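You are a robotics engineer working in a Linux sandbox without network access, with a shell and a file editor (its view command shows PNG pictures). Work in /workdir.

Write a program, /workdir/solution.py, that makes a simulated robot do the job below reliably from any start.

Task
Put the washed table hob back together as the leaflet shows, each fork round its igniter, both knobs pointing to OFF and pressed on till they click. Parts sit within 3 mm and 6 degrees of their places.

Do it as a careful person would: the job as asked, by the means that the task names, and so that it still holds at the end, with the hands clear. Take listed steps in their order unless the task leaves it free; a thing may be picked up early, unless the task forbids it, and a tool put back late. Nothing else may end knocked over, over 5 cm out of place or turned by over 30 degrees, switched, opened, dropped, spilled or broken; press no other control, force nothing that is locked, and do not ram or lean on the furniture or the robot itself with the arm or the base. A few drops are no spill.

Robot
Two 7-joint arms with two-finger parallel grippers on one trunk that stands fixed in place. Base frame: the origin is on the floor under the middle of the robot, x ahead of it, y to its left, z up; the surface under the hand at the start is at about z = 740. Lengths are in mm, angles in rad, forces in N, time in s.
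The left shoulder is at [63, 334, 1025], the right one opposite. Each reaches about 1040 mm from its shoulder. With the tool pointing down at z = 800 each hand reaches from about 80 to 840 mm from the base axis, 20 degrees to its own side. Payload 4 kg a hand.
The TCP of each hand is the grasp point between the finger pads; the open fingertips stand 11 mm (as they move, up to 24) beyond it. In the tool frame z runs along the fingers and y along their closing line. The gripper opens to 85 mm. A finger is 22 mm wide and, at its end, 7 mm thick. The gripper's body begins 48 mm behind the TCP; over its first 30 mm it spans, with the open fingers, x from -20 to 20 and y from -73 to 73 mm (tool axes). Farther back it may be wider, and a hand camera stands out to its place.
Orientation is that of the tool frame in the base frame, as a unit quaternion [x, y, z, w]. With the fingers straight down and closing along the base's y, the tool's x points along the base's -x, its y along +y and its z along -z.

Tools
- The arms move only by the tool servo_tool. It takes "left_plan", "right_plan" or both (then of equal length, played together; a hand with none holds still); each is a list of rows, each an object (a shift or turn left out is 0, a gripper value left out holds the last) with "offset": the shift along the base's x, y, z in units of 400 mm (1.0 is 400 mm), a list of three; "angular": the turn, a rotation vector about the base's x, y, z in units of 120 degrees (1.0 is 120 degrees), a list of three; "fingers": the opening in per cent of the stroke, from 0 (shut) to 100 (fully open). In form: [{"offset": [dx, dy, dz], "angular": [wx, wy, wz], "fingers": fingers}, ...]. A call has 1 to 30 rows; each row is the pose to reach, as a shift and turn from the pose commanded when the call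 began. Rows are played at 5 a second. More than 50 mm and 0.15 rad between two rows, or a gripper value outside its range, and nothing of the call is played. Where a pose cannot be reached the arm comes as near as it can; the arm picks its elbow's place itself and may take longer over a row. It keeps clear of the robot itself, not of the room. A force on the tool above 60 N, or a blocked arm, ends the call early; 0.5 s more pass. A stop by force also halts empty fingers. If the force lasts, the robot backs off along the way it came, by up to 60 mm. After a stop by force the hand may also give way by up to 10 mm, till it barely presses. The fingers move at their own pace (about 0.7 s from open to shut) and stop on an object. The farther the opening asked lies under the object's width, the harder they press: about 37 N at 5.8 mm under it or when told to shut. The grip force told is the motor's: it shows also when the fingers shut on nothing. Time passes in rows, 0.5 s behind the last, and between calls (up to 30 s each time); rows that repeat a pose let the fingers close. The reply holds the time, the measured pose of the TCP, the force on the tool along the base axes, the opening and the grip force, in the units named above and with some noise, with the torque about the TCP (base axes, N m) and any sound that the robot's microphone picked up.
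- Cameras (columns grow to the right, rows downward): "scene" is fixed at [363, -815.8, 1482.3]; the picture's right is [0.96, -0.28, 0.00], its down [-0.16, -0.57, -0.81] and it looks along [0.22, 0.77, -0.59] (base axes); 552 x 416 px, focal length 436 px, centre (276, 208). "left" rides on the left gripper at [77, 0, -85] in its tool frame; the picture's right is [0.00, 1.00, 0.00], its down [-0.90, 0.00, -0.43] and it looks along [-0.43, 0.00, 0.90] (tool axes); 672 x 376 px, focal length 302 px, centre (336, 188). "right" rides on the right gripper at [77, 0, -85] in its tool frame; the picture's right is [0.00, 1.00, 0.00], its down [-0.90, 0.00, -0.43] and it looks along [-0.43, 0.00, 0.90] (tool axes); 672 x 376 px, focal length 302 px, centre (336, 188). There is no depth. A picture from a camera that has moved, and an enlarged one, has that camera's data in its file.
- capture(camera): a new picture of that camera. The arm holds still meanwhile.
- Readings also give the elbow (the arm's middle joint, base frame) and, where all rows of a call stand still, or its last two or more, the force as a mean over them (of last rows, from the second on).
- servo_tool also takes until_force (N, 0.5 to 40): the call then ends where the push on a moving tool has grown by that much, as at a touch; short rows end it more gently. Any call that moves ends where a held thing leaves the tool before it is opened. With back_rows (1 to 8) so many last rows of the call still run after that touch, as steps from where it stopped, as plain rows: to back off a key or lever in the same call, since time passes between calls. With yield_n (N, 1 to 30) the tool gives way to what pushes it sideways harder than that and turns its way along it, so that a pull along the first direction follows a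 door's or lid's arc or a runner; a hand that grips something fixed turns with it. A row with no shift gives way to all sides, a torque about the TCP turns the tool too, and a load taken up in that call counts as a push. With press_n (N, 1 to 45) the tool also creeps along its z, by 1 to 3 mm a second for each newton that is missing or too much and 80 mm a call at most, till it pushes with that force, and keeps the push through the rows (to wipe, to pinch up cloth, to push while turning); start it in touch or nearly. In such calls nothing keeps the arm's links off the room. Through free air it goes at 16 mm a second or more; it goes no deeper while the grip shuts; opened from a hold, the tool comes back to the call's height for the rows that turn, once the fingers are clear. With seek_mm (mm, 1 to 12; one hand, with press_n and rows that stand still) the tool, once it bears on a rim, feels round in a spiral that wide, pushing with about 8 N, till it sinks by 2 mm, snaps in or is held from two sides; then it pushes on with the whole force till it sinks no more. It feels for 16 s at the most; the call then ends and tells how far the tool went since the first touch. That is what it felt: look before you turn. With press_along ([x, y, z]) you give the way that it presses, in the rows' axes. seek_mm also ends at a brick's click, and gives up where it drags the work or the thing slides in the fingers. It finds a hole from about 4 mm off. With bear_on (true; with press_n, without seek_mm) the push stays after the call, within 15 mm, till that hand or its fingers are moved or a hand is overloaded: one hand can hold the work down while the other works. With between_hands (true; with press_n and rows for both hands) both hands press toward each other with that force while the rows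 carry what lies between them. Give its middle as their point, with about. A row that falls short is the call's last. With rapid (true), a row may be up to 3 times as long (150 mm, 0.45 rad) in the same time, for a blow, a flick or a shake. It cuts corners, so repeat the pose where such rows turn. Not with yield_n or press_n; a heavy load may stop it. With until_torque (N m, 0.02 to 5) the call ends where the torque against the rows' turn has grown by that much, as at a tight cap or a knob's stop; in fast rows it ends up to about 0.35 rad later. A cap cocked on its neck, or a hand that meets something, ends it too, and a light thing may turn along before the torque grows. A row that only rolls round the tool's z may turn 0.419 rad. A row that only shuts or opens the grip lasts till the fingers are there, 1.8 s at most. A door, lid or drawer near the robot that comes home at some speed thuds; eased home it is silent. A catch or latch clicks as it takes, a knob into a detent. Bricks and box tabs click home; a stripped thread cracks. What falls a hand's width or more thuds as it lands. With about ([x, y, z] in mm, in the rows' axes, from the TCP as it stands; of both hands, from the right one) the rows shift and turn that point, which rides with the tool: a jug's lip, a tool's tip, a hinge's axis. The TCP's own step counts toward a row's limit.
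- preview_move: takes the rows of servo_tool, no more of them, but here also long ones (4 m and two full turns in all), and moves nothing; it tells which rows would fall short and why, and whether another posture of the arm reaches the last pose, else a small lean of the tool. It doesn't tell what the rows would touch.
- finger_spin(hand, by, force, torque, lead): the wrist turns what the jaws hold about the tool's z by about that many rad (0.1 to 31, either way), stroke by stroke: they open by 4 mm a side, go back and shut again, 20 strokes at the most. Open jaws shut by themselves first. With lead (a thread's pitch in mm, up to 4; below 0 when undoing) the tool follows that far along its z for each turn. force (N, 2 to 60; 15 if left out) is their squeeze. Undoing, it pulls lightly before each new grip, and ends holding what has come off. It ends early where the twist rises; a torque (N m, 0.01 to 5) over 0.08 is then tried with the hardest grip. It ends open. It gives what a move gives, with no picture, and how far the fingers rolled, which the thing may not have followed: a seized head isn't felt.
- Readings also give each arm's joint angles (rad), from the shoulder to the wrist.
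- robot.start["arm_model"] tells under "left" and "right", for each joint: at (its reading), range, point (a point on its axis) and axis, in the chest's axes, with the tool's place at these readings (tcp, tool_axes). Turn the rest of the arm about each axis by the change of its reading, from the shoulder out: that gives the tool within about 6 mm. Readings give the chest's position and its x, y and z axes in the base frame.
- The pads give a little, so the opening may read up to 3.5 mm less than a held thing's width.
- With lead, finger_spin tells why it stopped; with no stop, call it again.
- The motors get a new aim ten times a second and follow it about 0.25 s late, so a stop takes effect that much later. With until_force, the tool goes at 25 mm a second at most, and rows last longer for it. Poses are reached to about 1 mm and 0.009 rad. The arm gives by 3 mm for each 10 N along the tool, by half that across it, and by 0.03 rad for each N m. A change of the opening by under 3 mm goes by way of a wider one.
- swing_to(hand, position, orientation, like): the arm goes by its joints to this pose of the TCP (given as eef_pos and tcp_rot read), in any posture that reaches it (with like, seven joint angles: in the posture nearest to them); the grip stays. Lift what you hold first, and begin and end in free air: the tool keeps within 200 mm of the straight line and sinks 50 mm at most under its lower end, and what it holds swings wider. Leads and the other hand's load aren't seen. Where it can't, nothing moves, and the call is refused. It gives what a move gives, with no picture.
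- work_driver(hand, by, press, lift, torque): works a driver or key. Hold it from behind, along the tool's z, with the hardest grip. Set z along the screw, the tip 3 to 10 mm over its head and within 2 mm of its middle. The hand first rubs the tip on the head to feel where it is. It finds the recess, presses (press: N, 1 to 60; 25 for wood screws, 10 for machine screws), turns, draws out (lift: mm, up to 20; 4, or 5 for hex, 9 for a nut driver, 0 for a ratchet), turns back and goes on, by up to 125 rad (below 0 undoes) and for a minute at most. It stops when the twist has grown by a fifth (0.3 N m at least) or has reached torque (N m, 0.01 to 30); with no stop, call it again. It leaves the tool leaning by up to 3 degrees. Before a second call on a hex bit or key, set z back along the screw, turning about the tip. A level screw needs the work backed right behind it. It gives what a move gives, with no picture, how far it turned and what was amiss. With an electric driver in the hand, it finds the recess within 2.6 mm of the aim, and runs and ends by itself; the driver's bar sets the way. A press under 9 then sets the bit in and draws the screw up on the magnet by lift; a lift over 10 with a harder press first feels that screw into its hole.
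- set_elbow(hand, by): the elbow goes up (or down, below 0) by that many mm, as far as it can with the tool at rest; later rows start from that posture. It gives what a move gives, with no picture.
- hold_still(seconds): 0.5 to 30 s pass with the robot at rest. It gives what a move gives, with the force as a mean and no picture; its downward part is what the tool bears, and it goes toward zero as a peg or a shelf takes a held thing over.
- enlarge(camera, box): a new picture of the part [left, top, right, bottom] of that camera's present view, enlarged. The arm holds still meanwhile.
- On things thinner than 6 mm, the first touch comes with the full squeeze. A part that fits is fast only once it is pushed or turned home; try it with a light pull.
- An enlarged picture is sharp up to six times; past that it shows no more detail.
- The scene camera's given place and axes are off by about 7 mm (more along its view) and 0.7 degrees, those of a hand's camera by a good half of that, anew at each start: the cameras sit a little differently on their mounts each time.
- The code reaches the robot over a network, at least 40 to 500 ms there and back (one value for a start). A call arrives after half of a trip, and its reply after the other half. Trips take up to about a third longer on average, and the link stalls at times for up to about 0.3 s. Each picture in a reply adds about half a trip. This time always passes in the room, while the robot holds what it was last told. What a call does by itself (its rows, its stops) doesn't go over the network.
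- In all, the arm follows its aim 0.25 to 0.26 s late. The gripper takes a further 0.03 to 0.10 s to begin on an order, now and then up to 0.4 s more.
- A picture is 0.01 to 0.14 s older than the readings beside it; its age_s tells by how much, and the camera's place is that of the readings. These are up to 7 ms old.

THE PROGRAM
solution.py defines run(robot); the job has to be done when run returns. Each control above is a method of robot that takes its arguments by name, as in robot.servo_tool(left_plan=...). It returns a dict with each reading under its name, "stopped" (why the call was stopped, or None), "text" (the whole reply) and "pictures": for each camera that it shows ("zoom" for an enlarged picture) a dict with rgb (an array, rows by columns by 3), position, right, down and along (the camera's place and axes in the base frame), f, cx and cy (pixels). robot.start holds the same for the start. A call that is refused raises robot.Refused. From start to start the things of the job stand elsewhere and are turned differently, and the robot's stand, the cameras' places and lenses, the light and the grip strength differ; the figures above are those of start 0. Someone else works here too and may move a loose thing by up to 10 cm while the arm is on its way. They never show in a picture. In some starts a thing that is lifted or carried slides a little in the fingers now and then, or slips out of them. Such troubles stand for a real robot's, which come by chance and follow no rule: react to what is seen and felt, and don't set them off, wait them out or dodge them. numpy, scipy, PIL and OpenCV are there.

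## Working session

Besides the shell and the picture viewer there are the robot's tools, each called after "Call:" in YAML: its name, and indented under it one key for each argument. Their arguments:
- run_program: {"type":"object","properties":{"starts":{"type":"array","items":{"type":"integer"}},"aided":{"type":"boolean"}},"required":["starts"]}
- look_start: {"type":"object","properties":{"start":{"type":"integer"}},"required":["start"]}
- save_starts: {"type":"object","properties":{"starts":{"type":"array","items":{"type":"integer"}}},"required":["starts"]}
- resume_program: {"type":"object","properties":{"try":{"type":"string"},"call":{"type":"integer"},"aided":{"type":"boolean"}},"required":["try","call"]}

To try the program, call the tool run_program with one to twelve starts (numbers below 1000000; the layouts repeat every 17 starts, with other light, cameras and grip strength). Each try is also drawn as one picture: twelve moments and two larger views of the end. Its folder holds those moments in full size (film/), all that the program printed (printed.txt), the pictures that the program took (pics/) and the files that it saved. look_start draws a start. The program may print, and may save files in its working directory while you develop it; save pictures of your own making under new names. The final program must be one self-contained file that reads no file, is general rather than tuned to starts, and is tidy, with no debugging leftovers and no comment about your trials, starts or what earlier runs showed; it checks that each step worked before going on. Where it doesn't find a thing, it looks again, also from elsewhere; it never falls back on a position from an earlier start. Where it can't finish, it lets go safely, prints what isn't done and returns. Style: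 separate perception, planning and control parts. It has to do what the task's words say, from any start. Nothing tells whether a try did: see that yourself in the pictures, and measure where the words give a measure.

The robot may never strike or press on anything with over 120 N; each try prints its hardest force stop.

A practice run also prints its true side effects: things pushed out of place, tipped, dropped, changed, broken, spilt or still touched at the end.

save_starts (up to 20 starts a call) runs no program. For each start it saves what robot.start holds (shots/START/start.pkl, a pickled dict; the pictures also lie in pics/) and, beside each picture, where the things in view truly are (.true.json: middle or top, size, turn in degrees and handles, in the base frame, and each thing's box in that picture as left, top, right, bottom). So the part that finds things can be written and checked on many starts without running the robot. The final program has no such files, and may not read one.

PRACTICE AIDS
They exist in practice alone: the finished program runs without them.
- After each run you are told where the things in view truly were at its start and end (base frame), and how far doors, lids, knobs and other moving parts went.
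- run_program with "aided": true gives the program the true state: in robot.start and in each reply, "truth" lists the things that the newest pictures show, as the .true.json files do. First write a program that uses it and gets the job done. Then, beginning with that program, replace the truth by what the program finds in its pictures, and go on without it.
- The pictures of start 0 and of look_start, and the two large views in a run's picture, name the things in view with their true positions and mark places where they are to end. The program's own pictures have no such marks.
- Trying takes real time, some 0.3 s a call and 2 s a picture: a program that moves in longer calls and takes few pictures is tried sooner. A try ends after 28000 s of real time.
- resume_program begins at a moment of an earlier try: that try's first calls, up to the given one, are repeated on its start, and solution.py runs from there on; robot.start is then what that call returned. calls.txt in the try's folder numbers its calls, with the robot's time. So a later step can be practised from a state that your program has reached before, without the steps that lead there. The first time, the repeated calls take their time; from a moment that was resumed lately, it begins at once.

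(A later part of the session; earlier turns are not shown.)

```bash
cd /workdir && cat src/c_perception.py
```

```text
# ======================================================================================
# Perception: edge models fitted to the pictures of the hand cameras
# ======================================================================================

CAMERA_MOUNT = pose((76.85, 0, -85), rotation=Rotation.from_euler('xz', [-25.5, 90], degrees=True).as_matrix())

# For each kind: the circle on its top face (share of the radius, height) whose colour tells it from the others.
FACES = {'pan': (0.72, 2), 'head': (0.82, 19), 'ring': (0.85, 9), 'cover': (0.6, 14), 'support': (0.955, 5),
         'knob': (0.7, 12.5)}
CLEAR_SCORE = {'pan': 0.7, 'head': 0.7, 'ring': 0.5, 'cover': 0.76, 'support': 0.75, 'knob': 0.7, 'fixture': 0.75}

# How far a fit may plausibly shift along, and turn about, each axis.
LYING = (30, 30, 0, 0, 0, 20)
LOOSE = (5, 5, 5, 5, 5, 10)
ADRIFT = (10, 10, 15, 10, 10, 0)
PROPPED = (5, 5, 1, 1, 1, 10)
# The same about the finger pads for a part that is held: in a firm grip, and when it slips.
GIVE_AND_SLIP = {'body': ((1, 0.4, 1, 0.7, 1.5, 1), (4, 0.3, 5, 0.7, 10, 7)),
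                 'rim': ((1.5, 0.7, 1.5, 2, 1.5, 1), (2, 0.7, 2, 6, 7, 1.5))}


def camera_pose(picture):
    left, _, right = np.linalg.svd(np.array([picture['right'], picture['down'], picture['along']]).T)
    return pose(picture['position'], rotation=left @ right)


def edge_fields(rgb):
    """Two complex images: twice the direction across the edges (of size 1 on a clear one), and the rise in light."""
    image = np.log(cv2.GaussianBlur(rgb, (0, 0), 1.0) + 25)
    dx, dy = (cv2.Sobel(image, cv2.CV_32F, *order, scale=1 / 8) for order in ((1, 0), (0, 1)))
    xx, yy, xy = (dx * dx).sum(2), (dy * dy).sum(2), (dx * dy).sum(2)
    return (xx - yy + 2j * xy) / (xx + yy + 0.07 ** 2), dx.sum(2) + 1j * dy.sum(2)


def sample(image, pixels):
    """The image's values at pixel positions, given as an array of two or three axes."""
    grid = np.float32(pixels - 0.5).reshape(-1, pixels.shape[-2], 2)
    values = cv2.remap(image, grid, None, cv2.INTER_LINEAR, borderMode=cv2.BORDER_REPLICATE)
    return values.reshape(pixels.shape[:-1] + image.shape[2:])


def hidden_by(shape, place, points, eye):
    """Which of the points the shape hides from the eye."""
    hidden = np.zeros(len(points), bool)
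    for kind, frame, size in shape.solids:
        local = inverse(place @ frame)
        start = transform(local, points)
        ray = transform(local, eye) - start
        ray = ray / np.linalg.norm(ray, axis=1, keepdims=True) + 1e-9
        bounds = np.reshape(size[2:] if kind == 'tube' else size, (-1, 2)) + (0.15, -0.15)
        axes = slice(3 - len(bounds), 3)
        cuts = (bounds.T[:, None] - start[:, axes]) / ray[:, axes]
        enter, leave = np.maximum(cuts.min(0).max(1), 0), cuts.max(0).min(1)
        hit = enter < leave
        if kind == 'tube':
            nearest = np.clip(-(start * ray)[:, :2].sum(1) / (ray[:, :2] ** 2).sum(1), enter, leave)
            radii = [np.hypot(*(start + along[:, None] * ray)[:, :2].T) for along in (nearest, enter, leave)]
            hit &= (radii[0] < size[1] - 0.15) & (np.maximum(radii[1], radii[2]) > size[0] + 0.15)
        hidden |= hit
    return hidden


@dataclass
class Outline:
    points: np.ndarray
    pixels: np.ndarray
    normals: np.ndarray
    stripe: np.ndarray
    cover: float            # the share of the unhidden edges that is in view


class View:
    """A picture of a hand camera. `correction` is the camera's true pose in its stated frame."""

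    def __init__(self, picture, tool, width, correction):
        self.stated, self.tool, self.width = tool @ CAMERA_MOUNT, tool, width
        self.focal, self.centre = picture['f'], np.array([picture['cx'], picture['cy']])
        self.rgb = np.float32(picture['rgb'])
        self.smooth = cv2.GaussianBlur(self.rgb, (0, 0), 0.7)
        self.field, self.rise = edge_fields(self.rgb)
        self.correct(correction)

    def correct(self, correction):
        self.camera = self.stated @ correction
        self.eye, self.from_base = self.camera[:3, 3], inverse(self.camera)
        self.open = np.zeros(self.rgb.shape[:2], np.uint8)
        self.open[2:-2, 2:-2] = 1
        for outline in self.finger_outlines():
            cv2.fillConvexPoly(self.open, cv2.convexHull(np.int32(self.project(transform(self.tool, outline)))), 0)

    def finger_outlines(self):
        tip, half = fingertip_reach(self.width), self.width / 2
        sections = [(tip, 11.5, half - 1, half + 8), (tip - 30, 12, half - 1, half + 15),
                    (tip - 48, 15, half - 5, half + 30), (-55, 21, half / 3, 66 + half / 6)]
        for side, pair in itertools.product((-1, 1), zip(sections, sections[1:])):
            yield [(x, side * y, z) for z, wide, *span in pair for x in (-wide, wide) for y in span]

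    def project(self, points):
        local = transform(self.from_base, points)
        return self.centre + self.focal * local[..., :2] / np.maximum(local[..., 2:], 1.0)

    def on_level(self, pixel, z):
        """The point at height z that a pixel shows."""
        ray = self.camera[:3, :3] @ np.r_[(pixel - self.centre) / self.focal, 1]
        return self.eye + ray * (z - self.eye[2]) / ray[2]

    def index(self, pixels):
        return tuple(np.int32(np.clip(pixels[..., 1 - axis], 0, size - 1)) for axis, size in enumerate(self.open.shape))

    def shows(self, pixels):
        """Which pixels lie in the picture and beside the fingers."""
        return self.open[self.index(pixels)] > 0

    def colours(self, points):
        pixels = self.project(points)
        return sample(self.smooth, pixels)[self.shows(pixels)]

    def trace(self, points, tangents, sorts, cover=1.0):
        pixels = self.project(points)
        along = self.project(points + 0.1 * tangents) - pixels
        normals = along[:, ::-1] * (1, -1) / (np.linalg.norm(along, axis=1, keepdims=True) + 1e-9)
        return Outline(points, pixels, normals, sorts == STRIPE, cover)

    def outline(self, shape, place, others=(), edges=None):
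        """The shape's edges as far as they show, with the other things in front of it."""
        edges = shape.edges if edges is None else edges
        points, sorts = transform(place, edges[:, :3]), edges[:, 6]
        sight = transform(inverse(place), self.eye) - edges[:, :3]
        near = (sight[:, 0] * edges[:, 4] - sight[:, 1] * edges[:, 3]) / np.linalg.norm(sight, axis=1) > 0.15
        facing = ~hidden_by(shape, place, points, self.eye) & (sorts != np.where(near, FAR_HALF, NEAR_HALF))
        keep = facing & self.shows(self.project(points))
        for other in others:
            if apart(place, other.place) < shape.radius + other.shape.radius + 80:
                keep &= ~hidden_by(other.shape, other.place, points, self.eye)
        return self.trace(points[keep], edges[keep, 3:6] @ place[:3, :3].T, sorts[keep], keep.sum() / max(facing.sum(), 1))

    def agreement(self, outline, shifts=0.0):
        """How well the picture's edges run along the outline's, from -1 to 1 for each of its points."""
        index = self.index(outline.pixels + shifts)
        across = outline.normals[:, 0] - 1j * outline.normals[:, 1]
        merit = (self.field[index] * across ** 2).real * self.open[index]
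        if outline.stripe.any():
            merit[outline.stripe & ((self.rise[index] * across).real < 0)] = -0.3
        return merit

    def nearest_edges(self, outline, reach):
        """For each point, the distance along its normal to the best edge nearby, and that edge's weight."""
        steps = np.arange(-reach - 1, reach + 1.01, 0.5)
        profile = sample(self.smooth, outline.pixels[:, None] + steps[:, None] * outline.normals[:, None])
        change = profile[:, 2:] - profile[:, :-2]
        slope = np.linalg.norm(change, axis=2) * ~(outline.stripe[:, None] & (change.sum(2) < 0))
        before, middle, after = slope[:, :-2], slope[:, 1:-1], slope[:, 2:]
        merit = np.sqrt(middle) * ((middle >= before) & (middle > after)) * np.exp(-(steps[2:-2] / reach) ** 2)
        best = np.arange(len(profile)), merit.argmax(1)
        bend = np.minimum(before[best] - 2 * middle[best] + after[best], -1e-6)
        distance = steps[2:-2][best[1]] + 0.5 * np.clip((before[best] - after[best]) / (2 * bend), -1, 1)
        return distance, np.maximum(self.agreement(outline, distance[:, None] * outline.normals), 0) * (merit[best] > 0)


@dataclass(eq=False)
class Sighting:
    shape: Shape
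    place: np.ndarray
    score: float            # the share of the outline in view that the picture confirms
    cover: float            # the share of the outline that is in view


def quality(sighting):
    """The score against that of a clear view of this kind of thing."""
    return sighting.score / CLEAR_SCORE[sighting.shape.kind]


def edge_slopes(view, outline, pivot):
    """By how many pixels each point of an outline moves along its normal for each of the six motions."""
    motions = [np.broadcast_to(axis, outline.points.shape) for axis in pivot[:3, :3].T]
    motions += [np.cross(np.radians(axis), outline.points - pivot[:3, 3]) for axis in pivot[:3, :3].T]
    moves = view.project(outline.points + 0.01 * np.array(motions)) - outline.pixels
    return 100 * (moves * outline.normals).sum(2).T


def refine(views, shape, place, freedom=LYING, others=(), pivot=None, reaches=(3, 2.5, 2, 1.5, 1.5)):
    """Pulls the shape's edges onto those in the pictures. It moves about the pivot, or else about its origin."""
    moved = np.zeros(6)
    for reach in (*reaches, None):
        outlines = {view: view.outline(shape, place, others) for view in views}
        cover = np.mean([outline.cover for outline in outlines.values()])
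        if min(len(outline.points) for outline in outlines.values()) < 12:
            return Sighting(shape, place, 0.0, cover)
        distance, weight = np.hstack([view.nearest_edges(outlines[view], reach or 1.5) for view in views])
        if reach is None:
            return Sighting(shape, place, np.mean(weight * np.exp(-distance ** 2 / 2)), cover)
        frame = pose(place[:3, 3]) if pivot is None else pivot
        slopes = np.vstack([edge_slopes(view, outlines[view], frame) for view in views]) * freedom
        step = np.zeros(6)
        for spread in (reach, reach / 2, reach / 3):
            weighted = slopes.T * weight / (1 + ((distance - slopes @ step) / spread) ** 2) ** 2
            step = np.linalg.solve(weighted @ slopes + np.eye(6), weighted @ distance - moved)
        moved += step
        place = moved_about(frame, step * freedom) @ place


def slide(view, shape, place, reach, others=(), edges=None):
    """Shifts the shape across the view, by up to `reach` mm, to where its edges agree best."""
    edges = shape.edges if edges is None else edges
    outline = view.outline(shape, place, others, edges[::1 + len(edges) // 250])
    if len(outline.points) < 12:
        return 0.0, place
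    middle = outline.points.mean(0)
    pixel_size = transform(view.from_base, middle)[2] / view.focal
    span = int(reach / pixel_size) + 1
    shifts = np.mgrid[-span:span + 1, -span:span + 1].reshape(2, -1).T
    merit = view.agreement(outline, shifts[:, None]).mean(1)
    shift = view.on_level(view.project(middle) + shifts[merit.argmax()], middle[2]) - middle
    return merit.max(), pose(shift) @ place


def headings(view, shape, place):
    """The three turns of the shape about its axis at which its straight edges agree best."""
    edges = shape.edges[shape.edges[:, 6] < ROUND]
    turns = [place @ pose(yaw=yaw) for yaw in wrap(np.arange(0, shape.period, 4.0), shape.period)]
    outline = view.trace(np.vstack([transform(turn, edges[:, :3]) for turn in turns]),
                         np.vstack([edges[:, 3:6] @ turn[:3, :3].T for turn in turns]), np.tile(edges[:, 6], len(turns)))
    merits = view.agreement(outline).reshape(len(turns), -1).sum(1)
    peaks = merits >= ndimage.maximum_filter1d(merits, 1 + len(turns) // 20, mode='wrap')
    return [turns[index] for index in np.argsort(-merits) if peaks[index]][:3]


def locate(view, shape, place, reach, others=(), turned=True, freedom=LYING):
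    """Fits a thing that is within `reach` of this place. With `turned`, its heading is searched for too."""
    starts = [place]
    if turned and shape.period:
        place = slide(view, shape, place, reach, others, shape.edges[shape.edges[:, 6] >= ROUND])[1]
        starts, reach = [place, *headings(view, shape, place)], 4
    fits = [refine([view], shape, slide(view, shape, start, reach, others)[1], freedom, others) for start in starts]
    return max(fits, key=lambda fit: fit.score)


class FlatView:
    """A view's edges laid out on a plane, as far as it shows the area between two corners."""
    STEP = 1.5

    def __init__(self, view, plane, area=WORK_AREA):
        self.view, self.plane = view, plane
        coarse = np.mgrid[area[0][0]:area[1][0]:15, area[0][1]:area[1][1]:15].reshape(2, -1).T
        coarse = np.vstack([coarse[self.shows(coarse)], np.clip(view.eye[:2], *area)])
        self.corner = coarse.min(0) - 15
        size = np.int32((np.ptp(coarse, axis=0) + 30) / self.STEP)
        cells = self.corner + self.STEP * np.indices(size).transpose(1, 2, 0)
        self.shown = cv2.erode(np.float32(self.shows(cells)), np.ones((3, 3)))
        self.field = edge_fields(sample(view.rgb, view.project(self.points(cells))))[0] * self.shown

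    def points(self, cells):
        return transform(self.plane, np.insert(cells, 2, 0, axis=-1))

    def shows(self, cells):
        eye = transform(inverse(self.plane), self.view.eye)
        steep = np.linalg.norm(cells - eye[:2], axis=-1) < 1.5 * eye[2]
        return steep & self.view.shows(self.view.project(self.points(cells)))

    def circles(self, radii, count):
        """The middles of the clearest sets of circles with these radii, and how clear each set is."""
        span = int(max(radii) / self.STEP) + 2
        rows, columns = np.mgrid[-span:span + 1, -span:span + 1]
        band = sum(np.exp(-(np.hypot(rows, columns) - radius / self.STEP) ** 2) for radius in radii)
        kernel = band * np.exp(2j * np.arctan2(rows, columns))

        def spread(image, weights):
            return cv2.filter2D(np.float32(image), -1, np.float32(weights), borderType=cv2.BORDER_CONSTANT)

        merit = spread(self.field.real, kernel.real) + spread(self.field.imag, kernel.imag)
        merit /= np.maximum(spread(self.shown, band), 0.6 * band.sum())
        peaks = np.argwhere((merit > 0.18) & (merit == cv2.dilate(merit, np.ones((15, 15)))))
        peaks = peaks[np.argsort(-merit[tuple(peaks.T)])[:count]]
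        return self.points(self.corner + self.STEP * peaks), merit[tuple(peaks.T)]


def looks_like(view, shape, place, table):
    """Whether the top face at this place has the shape's colour, judged against the table's colour."""
    share, z = FACES[shape.kind]
    colours = view.colours(transform(place, circle(share * shape.radius, z)[:, :3]))
    if len(colours) < 5:
        return False
    red, green, blue = np.log((np.median(colours, axis=0) + 8) / (table + 8))
    light, grey = (red + green + blue) / 3, red - blue < -0.15
    if shape.kind == 'cover':
        face = np.vstack([circle(share * shape.radius, z)[:, :3] for share in (0.2, 0.35, 0.5, 0.65)])
        pixels = view.project(transform(place, face))
        if (np.abs(view.field[view.index(pixels)]) * view.shows(pixels)).mean() > 0.2:
            return False
    if shape.kind == 'ring':
        return green - blue > 0.12 or (light > 0.3 and green - blue > -0.17)
    if shape.kind in ('pan', 'head'):
        return grey and light > -0.8
    return light < -0.7 or (grey and light < 0.4)


def table_colour(view):
    points = np.mgrid[300:600:10, -300:650:10, TABLE_Z:TABLE_Z + 1].reshape(3, -1).T
    return np.median(view.colours(points), axis=0)


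def find_parts(view, table, others):
    """The parts that stand on the table. Where several kinds fit one spot, the best fit counts."""
    flat, sightings = FlatView(view, pose((0, 0, TABLE_Z + 10))), []
    for shape in PART_SHAPES:
        radii, height = shape.marks
        for spot in flat.circles(radii, 10)[0]:
            place = pose(view.on_level(view.project(spot), TABLE_Z + height) - (0, 0, height))
            if looks_like(view, shape, place, table):
                fit = locate(view, shape, place, 5, others)
                if quality(fit) > 0.65 and fit.cover > 0.55 and looks_like(view, shape, fit.place, table):
                    sightings.append(fit)
    sightings.sort(key=lambda fit: -quality(fit))
    return [fit for rank, fit in enumerate(sightings)
            if all(apart(fit.place, better.place) > 25 for better in sightings[:rank])]


def fallen_places(view, shape, near):
    """Poses round a point, at any height and with some tilt, whose circles show in the view."""
    radii, height = shape.marks
    tilts = [np.zeros(3)] + [slope * direction(yaw) for slope in (11, 22) for yaw in np.arange(0, 360, 660 / slope)]
    for turn in Rotation.from_rotvec(tilts, degrees=True).as_matrix():
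        flat = FlatView(view, pose(np.r_[near[:2], TABLE_Z + 60], rotation=turn), np.array([(-170, -170), (170, 170)]))
        for scale in np.geomspace(0.72, 1.35, int(6 + shape.radius / 4)):
            for spot in flat.circles(np.multiply(radii, scale), 6)[0]:
                place = pose(view.eye + (spot - view.eye) / scale, rotation=turn) @ pose((0, 0, -height))
                if -8 < place[2, 3] - TABLE_Z < 115:
                    yield place


def find_fallen(views, shape, near, others):
    """The best fit of a part that may lie askew on other things, or None. `views` maps views to table colours."""
    round_part, fits = replace(shape, edges=[shape.edges[shape.edges[:, 6] >= ROUND]]), []
    for view, table in views.items():
        places = [place for place in fallen_places(view, shape, near) if looks_like(view, shape, place, table)
                  and all(other.shape.kind != shape.kind or apart(other.place, place) > 15 for other in others)]
        places.sort(key=lambda place: -sum(slide(each, round_part, place, 2 if each is view else 6)[0] for each in views))
        tried = []
        for place in places:
            if len(tried) < 24 and sum(apart(place, other) < 20 for other in tried) < 6:
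                tried.append(place)
                place = refine(views, round_part, place, ADRIFT, others, reaches=(8, 6, 4, 3, 2, 1.5)).place
                for start in headings(view, shape, place) if shape.period else [place]:
                    fit = refine(views, shape, start, LOOSE, others)
                    if fit.cover > 0.5 and looks_like(view, shape, fit.place, table):
                        fits.append(fit)
    best = max(fits, key=quality, default=None)
    return best if best and quality(best) > 0.65 else None


def hob_things(place):
    """The hob's body, its burners and its spindles."""
    return ([Thing(HOB, place, True)] + [Thing(BURNERS[size], place @ at, True) for size, at in BURNER_AT.items()]
            + [Thing(SPINDLE, place @ at, True) for at in SPINDLE_AT.values()])


def find_hob(view):
    """The hob's pose, from two dark discs at the right distance and the outline round them; or None."""
    spacing = apart(*BURNER_AT.values())
    whole = Shape('hob with burners', 'fixture', 250, 80, 360, ((), 0), HOB.solids, [HOB.edges] + [
        BURNERS[size].edges + np.r_[at[:3, 3], 0, 0, 0, 0] for size, at in BURNER_AT.items()])
    discs, fits = FlatView(view, pose((0, 0, TABLE_Z + HOB_TOP + 3))).circles((41,), 6)[0][:, :2], []
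    for large, small in itertools.permutations(discs, 2):
        if abs(np.linalg.norm(large - small) - spacing) < 14:
            yaw = np.degrees(np.arctan2(*(large - small)[::-1])) - 90
            place = pose(np.r_[(large + small) / 2, TABLE_Z], yaw)
            body = refine([view], HOB, place, reaches=(8, 6, 4, 3, 2))
            if apart(body.place, place) < 10:
                fits.append((body.score, refine([view], whole, place)))
    score, best = max(fits, key=lambda fit: fit[0], default=(0, None))
    return best.place if score > 0.3 and best.cover > 0.5 else None


def calibrate(views, things):
    """Finds how the camera really sits on its mount from views of things at rest, and their true places."""
    step = np.zeros(6)
    for reach in (14, 5, 3):
        marks = []
        for view, (number, thing) in itertools.product(views, enumerate(things)):
            usable = thing.shape is not HOB and (thing.shape is not SPINDLE or reach < 10)
            if usable and view.outline(thing.shape, thing.place, things[:1]).cover > 0.65:
                fit = locate(view, thing.shape, thing.place, reach, things[:1], turned=False)
                if quality(fit) > 0.65 and fit.cover > 0.6:
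                    point = view.outline(thing.shape, fit.place).points.mean(0)
                    marks.append((inverse(view.stated), number, point - fit.place[:3, 3], view.project(point), view))
        if len(marks) < 12:
            return None

        def misfit(unknowns):
            undo, shifts = inverse(nudged(np.eye(4), unknowns[:6])), unknowns[6:].reshape(-1, 2)
            errors = []
            for to_camera, number, offset, pixel, view in marks:
                local = transform(undo @ to_camera, things[number].place[:3, 3] + offset + np.r_[shifts[number], 0])
                errors.append(view.centre + view.focal * local[:2] / local[2] - pixel)
            return np.r_[np.ravel(errors), unknowns[:6] / (20, 20, 40, 2, 2, 2), unknowns[6:] / 50]

        result = least_squares(misfit, np.r_[step, np.zeros(2 * len(things))], loss='soft_l1', f_scale=0.3)
        step = result.x[:6]
        for thing, shift in zip(things, result.x[6:].reshape(-1, 2)):
            thing.place = pose(np.r_[shift, 0]) @ thing.place
        large, small = things[1].place[:3, 3], things[2].place[:3, 3]
        hob = pose(np.r_[(large + small)[:2] / 2, TABLE_Z], np.degrees(np.arctan2(*(large - small)[1::-1])) - 90)
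        for thing, fresh in zip(things, hob_things(hob)):
            thing.place = fresh.place
        for view in views:
            view.correct(nudged(np.eye(4), step))
    return nudged(np.eye(4), step) if np.median(np.abs(result.fun[:2 * len(marks)])) < 0.5 else None


def best_spot(sightings):
    """Groups sightings of one shape by place, and gives the place with the most support; or None."""
    def support(group):
        return sum(quality(fit) * fit.cover - 0.55 for fit in group)

    groups = []
    for fit in sorted(sightings, key=lambda fit: -quality(fit) * fit.cover):
        group = next((group for group in groups if apart(group[0].place, fit.place) < 25), None)
        if group is None:
            groups.append([fit])
        else:
            group.append(fit)
    best = max(groups, key=support, default=[])
    return best[0].place if support(best) > 0.2 else None


def lies_flat(place):
    return place[2, 3] < TABLE_Z + 4 and tilt(place) < 4


def settled(place):
    """The pose, laid flat on the table if it is nearly so."""
    return pose(np.r_[place[:2, 3], TABLE_Z], heading(place)) if lies_flat(place) else place


def fit_held(view, shape, expected):
    """The pose of the part in the fingers, where it may have slid, turned or swung by a good deal."""
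    pads = view.tool @ pose((0, 0, 18))
    give, slip = np.array(GIVE_AND_SLIP['rim' if shape is PAN else 'body'])
    firm = refine([view], shape, expected, give, pivot=pads)
    outline = view.outline(shape, expected, edges=shape.edges[::1 + len(shape.edges) // 200])
    if len(outline.points) < 12:
        return firm
    steps = slip * np.random.default_rng(0).normal(size=(8000, 6)) * np.linspace(0.2, 1.2, 8000)[:, None]
    turns = Rotation.from_rotvec(steps[:, 3:], degrees=True).as_matrix()
    points = transform(inverse(pads), outline.points) @ turns.transpose(0, 2, 1) + steps[:, None, :3]
    merits = view.agreement(outline, view.project(transform(pads, points)) - outline.pixels).mean(1)
    fits = [refine([view], shape, moved_about(pads, step) @ expected, 2 * give, pivot=pads)
            for step in steps[np.argsort(-merits)[:12]]]
    better = [fit for fit in fits if fit.cover > 0.8 * firm.cover and fit.score > firm.score + 0.08]
    return max(better, key=quality, default=firm)
```

```bash
cd /workdir && cat src/d_planning.py
```

```text
# ======================================================================================
# Planning: which arm takes a part in which grip, and the way through the air
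# ======================================================================================

SHOULDERS = {'left': np.array([60.0, 330.0, 1025.0]), 'right': np.array([60.0, -330.0, 1025.0])}
UPPER_ARM, FOREARM, WRIST_TO_TCP = 421.0, 314.0, 309.5
REST_JOINTS = np.array([-27.0, 6, 0, 111, 0, 63, 0])     # of either arm when parked, with the elbow up

# By how much the fingers are wider than the part on their way to it, and away from it.
TAKING_ROOM = {'pan': 8, 'head': 18, 'ring': 18, 'cover': 18, 'support': 22, 'knob': 18}
LEAVING_ROOM = {'pan': 5, 'head': 12, 'ring': 12, 'cover': 12, 'support': 14, 'knob': 12}
DETOUR_COST = 8.0           # of setting a part down on the way and taking it anew


def hand_pose(position, yaw=0.0, lean=0.0, roll=0.0):
    """The tool pointing down, with its camera toward `yaw` and its fingertips leaning that way by `lean`."""
    turn = Rotation.from_euler('ZYX', [yaw, -lean, roll], degrees=True)
    return pose(position, rotation=turn.as_matrix() * (1, -1, -1))


def bearing(side, position):
    offset = np.asarray(position) - SHOULDERS[side]
    return np.degrees(np.arctan2(offset[..., 1], offset[..., 0]))


def excess(value, limit, scale):
    return (np.maximum(value - limit, 0) / scale) ** 2


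def posture_cost(side, tools, rise=50.0):
    """How awkward these tool poses, and those up to `rise` above them, are for the arm. Infinite out of reach."""
    fingers = tools[:, :3, 2]
    wrist = tools[:, :3, 3] - WRIST_TO_TCP * fingers - SHOULDERS[side]
    near, far = np.linalg.norm(wrist, axis=1), np.linalg.norm(wrist + (0, 0, rise), axis=1)
    outward = wrist * (1, 1, 0) / np.linalg.norm(wrist[:, :2], axis=1, keepdims=True)
    sideways = np.cross((0, 0, 1), outward)
    opening = np.arccos(np.clip((UPPER_ARM ** 2 + near ** 2 - FOREARM ** 2) / (2 * UPPER_ARM * near), -1, 1))
    elevation = (np.arcsin(wrist[:, 2] / near) + opening)[:, None]
    forearm = (wrist - UPPER_ARM * (np.cos(elevation) * outward + np.sin(elevation) * (0, 0, 1))) / FOREARM
    hinge = np.cross(forearm, fingers)
    bend = np.degrees(np.arcsin(np.clip((hinge * sideways).sum(1), -1, 1)))
    last_joint = np.degrees(np.abs(np.arctan2((hinge * tools[:, :3, 0]).sum(1), -(hinge * tools[:, :3, 1]).sum(1))))
    yaw = np.degrees(np.arctan2(tools[:, 1, 0], tools[:, 0, 0]))
    twist = np.maximum(last_joint, np.abs(wrap(yaw - bearing(side, tools[:, :3, 3]))))
    fold = np.degrees(np.arccos(np.clip((forearm * fingers).sum(1), -1, 1)))
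    aside = wrist[:, 1] * np.sign(SHOULDERS[side][1])
    cost = (twist / 200) ** 2
    for value, easy, scale, limit in ((far, 695, 15, 727), (-near, -300, 25, -255), (-bend, -18, 10, -3), (fold, 105, 6, 117),
                                      (twist, 120, 25, 166), (aside, 330, 40, 430), (-aside, 480, 60, 630)):
        cost += np.where(value < limit, excess(value, easy, scale), np.inf)
    return cost


def hand_points(width):
    """Points on the underside of the fingers, the gripper's body and the camera, in the tool frame."""
    tip = fingertip_reach(width)
    points = [(x, side * (width / 2 + y), tip - up) for x in np.linspace(-11, 11, 5) for side in (-1, 1)
              for y, up in ((0, 0), (7, 0), (12, 15), (15, 30), (23, 40), (30, 48))]
    for x_span, y, z in (((-20, 20), 73, -48), ((-20, 20), 73, -78), ((-58, -35), 30, -73), ((62, 95), 18, -68)):
        points += itertools.product(np.linspace(*x_span, 4), np.linspace(-y, y, int(y / 5.5) + 1), [z])
    return np.array(points)


def underside_points(shape):
    """Points that fill the underside of a part, in its own frame."""
    radius = max(shape.radius, 40 if shape.kind == 'head' else 0)
    return np.vstack([circle(r, 0)[::3, :3] for r in np.linspace(radius, 5, int(radius / 15) + 1)])


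def clearances(thing, points):
    """For each solid of a thing: how far beside it the points are, and how far above its top."""
    for kind, frame, size in thing.shape.solids:
        x, y, z = np.moveaxis(transform(inverse(thing.place @ frame), points), -1, 0)
        spans = [(np.hypot(x, y), *size[:2])] if kind == 'tube' else [(x, *size[:2]), (y, *size[2:4])]
        yield np.sqrt(sum((value - np.clip(value, low, high)) ** 2 for value, low, high in spans)), z - size[-1]


def placed_points(tools, points):
    return np.einsum('nij,mj->nmi', tools[:, :3, :3], points) + tools[:, None, :3, 3]


def crowding_cost(tools, width, things):
    """How close the hand comes to the things when it is lowered to these poses. Infinite where it touches one."""
    points, cost = placed_points(tools, hand_points(width)), np.zeros(len(tools))
    for thing in things:
        if np.linalg.norm(tools[:, :2, 3] - thing.place[:2, 3], axis=1).min() < thing.shape.radius + 130:
            room = np.min([np.hypot(beside, np.maximum(above, 0)).min(1) for beside, above in clearances(thing, points)], axis=0)
            cost += np.where(room < 1.5, np.inf, excess(-room, -14, 6))
    return cost


def lift_needed(tools, points, things, margin):
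    """How far each tool pose has to rise for the points on it to pass over the table and the things."""
    points = placed_points(tools, points)
    lift = TABLE_Z + margin - points[..., 2].min(1)
    for thing in things:
        for beside, above in clearances(thing, points):
            lift = np.maximum(lift, np.where(beside < margin, margin - above, -np.inf).max(1))
    return np.maximum(lift, 0)


@dataclass(eq=False)
class Grip:
    taking: np.ndarray      # the tool's pose in the part's frame as the fingers shut
    holding: np.ndarray     # and once the part hangs in them
    width: float            # the opening on the part
    cost: float


def rim_grip(side):
    """A pinch on a pan's sloping rim, with one fingertip set on the table. The pan swings till the pads lie flat."""
    def stance(tip, roll):
        return hand_pose(tip, -90 * side, 0, -roll * side) @ pose((0, 0, -fingertip_reach(0)))

    return Grip(stance((72, 0, 3), 22), stance((71.5, 0, 5.5), 36.5), 4.2, 0.0)


def grips(shape):
    """The ways to hold a part. The fingertips always stay above its underside."""
    def grip(point, yaw, width, lean, cost=0.0):
        pads = np.add(point, (0, 0, 4 + 11 * np.sin(np.radians(abs(lean)))))
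        tool = hand_pose(pads, yaw, lean) @ pose((0, 0, 4 - fingertip_reach(width)))
        return Grip(tool, tool, width, cost + (lean / 14) ** 2 * (2 if lean < 0 else 1))

    leans = (0, 5, 10, 15, 20)
    if shape is PAN:
        return [rim_grip(side) for side in (-1, 1)]
    if shape is SUPPORT:
        return [grip((48, 0, 42), 180, 6.6, lean) for lean in (*leans, 25, 30)]
    if shape is KNOB:
        return [grip((0, 0, 14.5), yaw, 11.9, lean) for yaw in (0, 180) for lean in (-20, -10, *leans, 25, 30)]
    if shape.kind == 'head':
        return [grip((0, 0, 6), yaw + skew, 2 * shape.radius, lean, (skew / 40) ** 2)
                for yaw in (0, 180) for skew in (0, -15, 15, -30, 30) for lean in (-10, *leans)]
    return [grip((0, 0, 2 if shape.kind == 'ring' else 4), 0, 2 * shape.radius, lean) for lean in leans]


def drawn_back(shape, stance, width):
    """A tool pose in the part's frame, drawn back between the fingers till they are just above the part."""
    way = np.array([0, 0, 1]) - stance[2, 1] * stance[:3, 1]
    depth = shape.height + 8 - transform(stance, (0, 0, fingertip_reach(width)))[2]
    return pose(way * depth / way[2]) @ stance


def stance_costs(side, shape, place, stances, opening, things):
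    """The part's equivalent turns at a place, and the cost of each stance of the tool at each of them."""
    turns = np.array([place @ pose(yaw=yaw) for yaw in np.arange(0, 360, shape.period or 15)])
    tools = np.concatenate([turns @ stance for stance in stances])
    cost = posture_cost(side, tools)
    usable, on_hob = np.isfinite(cost), place[2, 3] > TABLE_Z + HOB_TOP - 4
    if usable.any():
        beside = [thing for thing in things if not (on_hob and thing.shape is HOB)]
        cost[usable] += crowding_cost(tools[usable], opening, beside)
    return turns, cost.reshape(len(stances), -1)


def differences(tools, other):
    """How unlike another one each tool pose is, roughly in mm."""
    return (np.linalg.norm(tools[..., :3, 3] - other[:3, 3], axis=-1)
            + 40 * np.linalg.norm(tools[..., :3, :3] - other[:3, :3], axis=(-2, -1)))


@dataclass(eq=False)
class Transfer:
    side: str
    grip: Grip
    opening: float          # of the fingers on their way to the part
    start: np.ndarray       # the part's pose where it is taken, turned so that the grip applies
    end: np.ndarray         # and where it is set down
    cost: float

    @property
    def grasp(self):
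        return self.start @ self.grip.taking


def cost_of(transfer):
    return transfer.cost if transfer else np.inf


def free_spots(shape, things):
    """Some spots on the table, apart from each other, with room for the part and the fingers."""
    spots = np.mgrid[340:620:20, -260:640:20, TABLE_Z:TABLE_Z + 1].reshape(3, -1).T
    room = np.min([beside for thing in things for beside, _ in clearances(thing, spots)], axis=0) - shape.radius
    room = np.minimum(room, spots[:, 0] - 270 - shape.radius)
    chosen = []
    for index in np.argsort(np.abs(spots[:, 1]) / 20 - np.minimum(room, 45)):
        if room[index] > 12 and all(np.linalg.norm(spots[index] - spot) > 90 for spot in chosen):
            chosen.append(spots[index])
    yaws = np.arange(0, shape.period, 45) if shape.period > 45 else [0]
    return [pose(spot, yaw) for spot in chosen[:10] for yaw in yaws]


def spot_for(side, shape, stance, opening, things, near):
    """The best pose on the table for a part that the tool holds in this stance, or None."""
    best, least = None, np.inf
    for spot in free_spots(shape, things):
        turns, costs = stance_costs(side, shape, spot, [stance], opening, things)
        if costs.min() + apart(spot, near) / 150 < least:
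            best, least = turns[costs.argmin()], costs.min() + apart(spot, near) / 150
    return best


class Planner:
    def __init__(self):
        self.failed = []    # transfers that went wrong; others are tried first

    def taking_costs(self, side, shape, start, opening, things, hovering):
        """The part's equivalent turns where it lies, and the cost of taking it in each grip at each of them."""
        turns, costs = stance_costs(side, shape, start, [grip.taking for grip in grips(shape)], opening, things)
        if shape is PAN:
            raised = pose((0, 0, 25)) @ start
            costs += stance_costs(side, shape, raised, [grip.holding for grip in grips(shape)], opening, things)[1]
        tools = np.array([turns @ grip.taking for grip in grips(shape)])
        for failed in self.failed:
            costs += 3 * (failed.side == side) * (differences(tools, failed.grasp) < 25)
        if hovering:
            costs += np.minimum(differences(tools, hovering.grasp) / 15, 1.5) if hovering.side == side else 1.5
        return turns, costs

    def direct(self, shape, start, end, things, hovering=None):
        """The best transfer in one grip, or None. `hovering` is a transfer for which an arm already waits."""
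        choices, transfers = grips(shape), []
        leaving = choices[0].width + LEAVING_ROOM[shape.kind]
        for opening in choices[0].width + np.array([TAKING_ROOM[shape.kind], 7]):
            for side in SHOULDERS:
                ends, setting = stance_costs(side, shape, end, [grip.holding for grip in choices], leaving, things)
                starts, taking = self.taking_costs(side, shape, start, opening, things, hovering)
                transfers += [Transfer(side, grip, opening, starts[first.argmin()], ends[last.argmin()],
                                       first.min() + last.min() + grip.cost)
                              for grip, first, last in zip(choices, taking, setting)]
            best = min(transfers, key=lambda transfer: transfer.cost)
            if np.isfinite(best.cost):
                return best
        return None

    def route(self, shape, start, end, things, hovering=None):
        """The next transfer: straight to the end, or to a spot from which it goes better; with no end, to any spot.

        Gives the transfer, or None, and whether it leads to the end.
        """
        best = None if end is None else self.direct(shape, start, end, things, hovering)
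        total, last = cost_of(best), True
        for spot in free_spots(shape, things) if total > DETOUR_COST else ():
            rest = DETOUR_COST + (apart(start, spot) / 150 if end is None else cost_of(self.direct(shape, spot, end, things)))
            first = self.direct(shape, start, spot, things, hovering) if rest < total else None
            if cost_of(first) + rest < total:
                best, total, last = first, first.cost + rest, False
        return best, last


def polar(side, tool, twist_near=0.0):
    """A tool pose as bearing and distance from the shoulder, height, yaw against that bearing, lean and roll."""
    yaw, pitch, roll = Rotation.from_matrix(tool[:3, :3] * (1, -1, -1)).as_euler('ZYX', degrees=True)
    azimuth = bearing(side, tool[:3, 3])
    distance = np.linalg.norm((tool[:3, 3] - SHOULDERS[side])[:2])
    return np.array([azimuth, distance, tool[2, 3], twist_near + wrap(yaw - azimuth - twist_near), -pitch, roll])


def from_polar(side, azimuth, distance, z, twist, lean, roll):
    return hand_pose(SHOULDERS[side] * (1, 1, 0) + distance * direction(azimuth) + (0, 0, z), azimuth + twist, lean, roll)


def air_path(side, start, twist, goal, points, things, floor, step):
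    """Tool poses, one for each row, that lead over the things to the goal. `points` stay above `floor` on the way."""
    course = np.linspace(polar(side, start, twist), polar(side, goal), 41)
    tools = np.array([from_polar(side, *stop) for stop in course])
    from_ends = np.minimum(*(np.linalg.norm(tools[:, :2, 3] - end[:2, 3], axis=1) for end in (start, goal)))
    lift = np.maximum(lift_needed(tools, points, things, 12), floor - placed_points(tools, points)[..., 2].min(1) - excess(-from_ends, -40, 4))
    lift = ndimage.maximum_filter1d(lift + np.minimum(from_ends / 4, 10) * (lift > 0), 3)
    heights = course[:, 2] + lift
    heights = np.minimum(np.maximum.accumulate(heights), np.maximum.accumulate(heights[::-1])[::-1])
    course = np.vstack([course[0], np.c_[course[:, :2], heights, course[:, 3:]], course[-1]])
    tools = np.array([from_polar(side, *stop) for stop in course])
    turns = Rotation.from_matrix(tools[1:, :3, :3] @ tools[:-1, :3, :3].transpose(0, 2, 1)).magnitude()
    shifts = np.linalg.norm(np.diff(tools[:, :3, 3], axis=0) * (1, 1, 1.6), axis=1)
    effort = np.r_[0, np.cumsum(np.maximum(shifts / step, turns / 0.135) + 1e-6)]
    marks = np.cumsum(np.r_[0.5, np.ones(int(effort[-1])), 0.5])
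    stops = np.array([np.interp(marks / marks[-1] * effort[-1], effort, column) for column in course.T]).T
    return [from_polar(side, *stop) for stop in stops]
```

```bash
cd /workdir && cat src/e_control.py
```

```text
# ======================================================================================
# Control: an arm with its gripper and camera, and the handling of one part
# ======================================================================================

class Trouble(Exception):
    """A step did not go as it should."""


class Arm:
    def __init__(self, robot, side):
        self.robot, self.side = robot, side
        self.clicked = False            # whether a click was heard since this was last reset
        self.parked = False
        self.read(robot.start)
        self.aim = self.tool            # the commanded pose, from which the rows of a call count
        self.offsets = []               # of the camera's stated place against the hand's
        self.correction = np.eye(4)
        self.views = [self.view(robot.start['pictures'][side])]
        self.table = table_colour(self.views[0])

    def listen(self, reply):
        self.clicked |= any(sound in str(reply.get('heard')) for sound in ('snap', 'click'))
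        return reply

    def read(self, reply):
        turn = Rotation.from_quat(reply[self.side + '_tcp_rot'])
        self.tool = pose(reply[self.side + '_eef_pos'], rotation=turn.as_matrix())
        self.width = reply[self.side + '_grip_width']
        self.joints = np.degrees(reply[self.side + '_joint angles'])
        self.twist = -self.joints[6] if self.side == 'left' else self.joints[6]

    def view(self, picture):
        tool = camera_pose(picture) @ inverse(CAMERA_MOUNT)
        self.offsets.append((tool - self.tool)[:3, 3])
        return View(picture, pose(-np.median(self.offsets, axis=0)) @ tool, self.width, self.correction)

    def look(self):
        return self.view(self.listen(self.robot.capture(camera=self.side))['pictures'][self.side])

    def call(self, tools, width=None, **options):
        """Plays these tool poses, one to a row. Gives the reason if the call was stopped."""
        motions = [motion(self.aim, tool) for tool in tools]
        rows = [{'offset': (step[:3] / 400).tolist(), 'angular': (step[3:] / 120).tolist()} for step in motions]
        if width is not None:
            rows[0]['fingers'] = float(np.clip(width / 0.85, 0, 100))
        self.parked = False
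        try:
            reply = self.listen(self.robot.servo_tool(**{self.side + '_plan': rows}, **options))
        except self.robot.Refused as refusal:
            raise Trouble(f'a move was refused ({refusal})')
        self.read(reply)
        stopped = reply['stopped']
        allowed = (3, 1) if 'out of reach' in reply['text'] else (10, 4)
        if not stopped and np.any(gap(self.tool, tools[-1]) > allowed):
            stopped = 'the arm does not reach its pose'
        self.aim = self.tool if stopped or 'press_n' in options else tools[-1]
        return stopped

    def play(self, tools, width=None):
        """Plays any number of poses through free air, and comes to rest at the last."""
        tools = [*tools, tools[-1]]
        while tools:
            rows = list(itertools.takewhile(lambda tool: gap(self.aim, tool)[1] < 165, tools[:30]))
            stopped = self.call(rows, width)
            if stopped:
                raise Trouble(stopped)
            tools = tools[len(rows):]

    def unwind(self, rest):
        """Swings to the rest pose by the joints, if they are far from the posture for which the moves are planned."""
        if np.abs(self.joints - REST_JOINTS).max() > 40:
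            with contextlib.suppress(self.robot.Refused):
                self.read(self.robot.swing_to(hand=self.side, position=rest[:3, 3].tolist(),
                                              orientation=Rotation.from_matrix(rest[:3, :3]).as_quat().tolist(),
                                              like=np.radians(REST_JOINTS).tolist()))
                self.aim = self.tool

    def move(self, *goals, step=30.0, width=None):
        """Goes straight through these poses."""
        legs = zip((self.aim, *goals), goals)
        self.play([tool for start, goal in legs for tool in straight(start, goal, step)], width)

    def drop_to(self, goal):
        """Goes level till it is over a pose, and then down to it."""
        self.move(pose((0, 0, max(self.aim[2, 3] - goal[2, 3], 0))) @ goal, goal)

    def rise(self, height, step=25.0):
        self.move(pose((0, 0, height)) @ self.aim, step=step)

    def travel(self, goal, things, load=None, width=None):
        """Goes to a pose over all things. `load` are points on a held part, in the tool frame."""
        points = np.vstack([hand_points(self.width), hand_points(width or self.width) if load is None else load])
        step = 46 if load is None else 36
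        self.play(air_path(self.side, self.aim, self.twist, goal, points, things, TABLE_Z + 72, step), width)

    def feel(self, goal, force, step):
        """Goes slowly toward a pose and stops at a touch."""
        step = max(step, gap(self.aim, goal)[0] / 28)
        stopped = self.call(straight(self.aim, goal, step) + [goal], until_force=force)
        if stopped and 'force' not in stopped:
            raise Trouble(stopped)

    def seek(self, force):
        """Feels round for the hole that the held part has just missed, and pushes it in."""
        self.call([self.aim] * 3, press_n=force, seek_mm=4, press_along=[0, 0, -1])


class Hold:
    """An arm's hold on one part, from gripping it to letting it go. `things` are all the others."""

    def __init__(self, arm, shape, grip, things):
        self.arm, self.shape, self.grip, self.things = arm, shape, grip, things
        self.held = inverse(grip.holding)       # the part's pose in the tool frame
        self.leaving = grip.width + LEAVING_ROOM[shape.kind]
        self.lifted = False

    @property
    def place(self):
        return self.arm.tool @ self.held

    def check_grip(self):
        if self.arm.width < 1 or abs(self.arm.width - self.grip.width) > 3.5:
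            raise Trouble(f'the fingers are {self.arm.width:.1f} mm apart instead of {self.grip.width:.1f}')

    def take(self, place):
        """Grips the part at this place and lifts it a little."""
        arm, grip = self.arm, self.grip
        arm.drop_to(place @ drawn_back(self.shape, grip.taking, grip.width))
        arm.feel(place @ grip.taking, 3.5, 3)
        if (arm.tool - place @ grip.taking)[2, 3] > 3.5:
            raise Trouble('the fingers met something on the way down')
        arm.call([arm.aim] * 2, 0)
        self.check_grip()
        self.lifted = True
        arm.move(pose((0, 0, 25)) @ place @ grip.holding, step=10)
        self.check_grip()

    def carry(self, end):
        """Carries the part to where the camera sees both it and the place where it is to end."""
        goal = end @ inverse(self.held)
        hover = pose((0 if self.shape in (PAN, SUPPORT) else -28) * direction(heading(goal))) @ goal
        load = transform(self.held, underside_points(self.shape))
        lift = lift_needed(np.array([goal, hover]), np.vstack([load, hand_points(self.arm.width)]), self.things, 12)
        self.arm.travel(pose((0, 0, max(*lift, 26))) @ hover, self.things, load)
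        self.check_grip()

    def watch(self):
        """Takes a picture, and notes from it how the part lies in the fingers."""
        view = self.arm.look()
        fit = fit_held(view, self.shape, view.tool @ self.held)
        if quality(fit) < 0.55:
            raise Trouble('it cannot be made out in the fingers')
        self.held = inverse(view.tool) @ fit.place
        return view

    def lower(self, end, push, slack=1.5):
        """Lowers the part onto a place till it bears there. Gives how far short of it that was."""
        arm, goal = self.arm, end @ inverse(self.held)
        if not np.isfinite(posture_cost(arm.side, goal[None], 15)[0]):
            raise Trouble('it has slid too far in the fingers')
        if arm.tool[2, 3] < goal[2, 3] + 15:
            arm.rise(max(goal[2, 3] + 16 - arm.aim[2, 3], 5))
        arm.drop_to(pose((0, 0, 16)) @ goal)
        arm.feel(pose((0, 0, -slack - 0.3 * push)) @ goal, push, 2)
        self.check_grip()
        short, pressing = (arm.tool - goal)[2, 3], (arm.tool - arm.aim)[2, 3]
        if pressing > 0.7:
            arm.call([pose((0, 0, pressing)) @ arm.aim])
        return short

    def centre(self, seat):
        """Shifts the part, which bears on its seat, to the middle of its play."""
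        for _ in range(2):
            if apart(self.place, seat) > 0.8:
                self.arm.call([pose(np.r_[(seat - self.place)[:2, 3], 0.3]) @ self.arm.aim])

    def let_go(self):
        """Opens, and draws the fingers away from the part."""
        arm, stance = self.arm, self.grip.holding
        arm.call([arm.aim] * 2, max(arm.width, self.grip.width - 1) + LEAVING_ROOM[self.shape.kind])
        clear = arm.aim @ inverse(stance) @ drawn_back(self.shape, stance, self.grip.width)
        arm.move(clear, pose((0, 0, 32)) @ clear, step=20)

    def put_aside(self):
        """Gets rid of the part after a trouble: onto a free spot of the table, or else onto what is beneath it."""
        if not self.lifted or self.arm.width < 1:
            return
        try:
            for stance in (inverse(self.held), self.grip.holding):
                spot = spot_for(self.arm.side, self.shape, stance, self.leaving, self.things, self.place)
                if spot is not None:
                    self.held = inverse(stance)
                    with contextlib.suppress(Trouble):
                        self.arm.rise(25)
                    self.carry(spot)
                    self.lower(spot, 4, slack=8)
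                    return
        except Trouble as trouble:
            print(f'{self.shape.name}: {trouble}')
        if self.arm.width >= 1:
            self.arm.feel(pose((0, 0, TABLE_Z - 5 - self.place[2, 3])) @ self.arm.aim, 4, 3)
```

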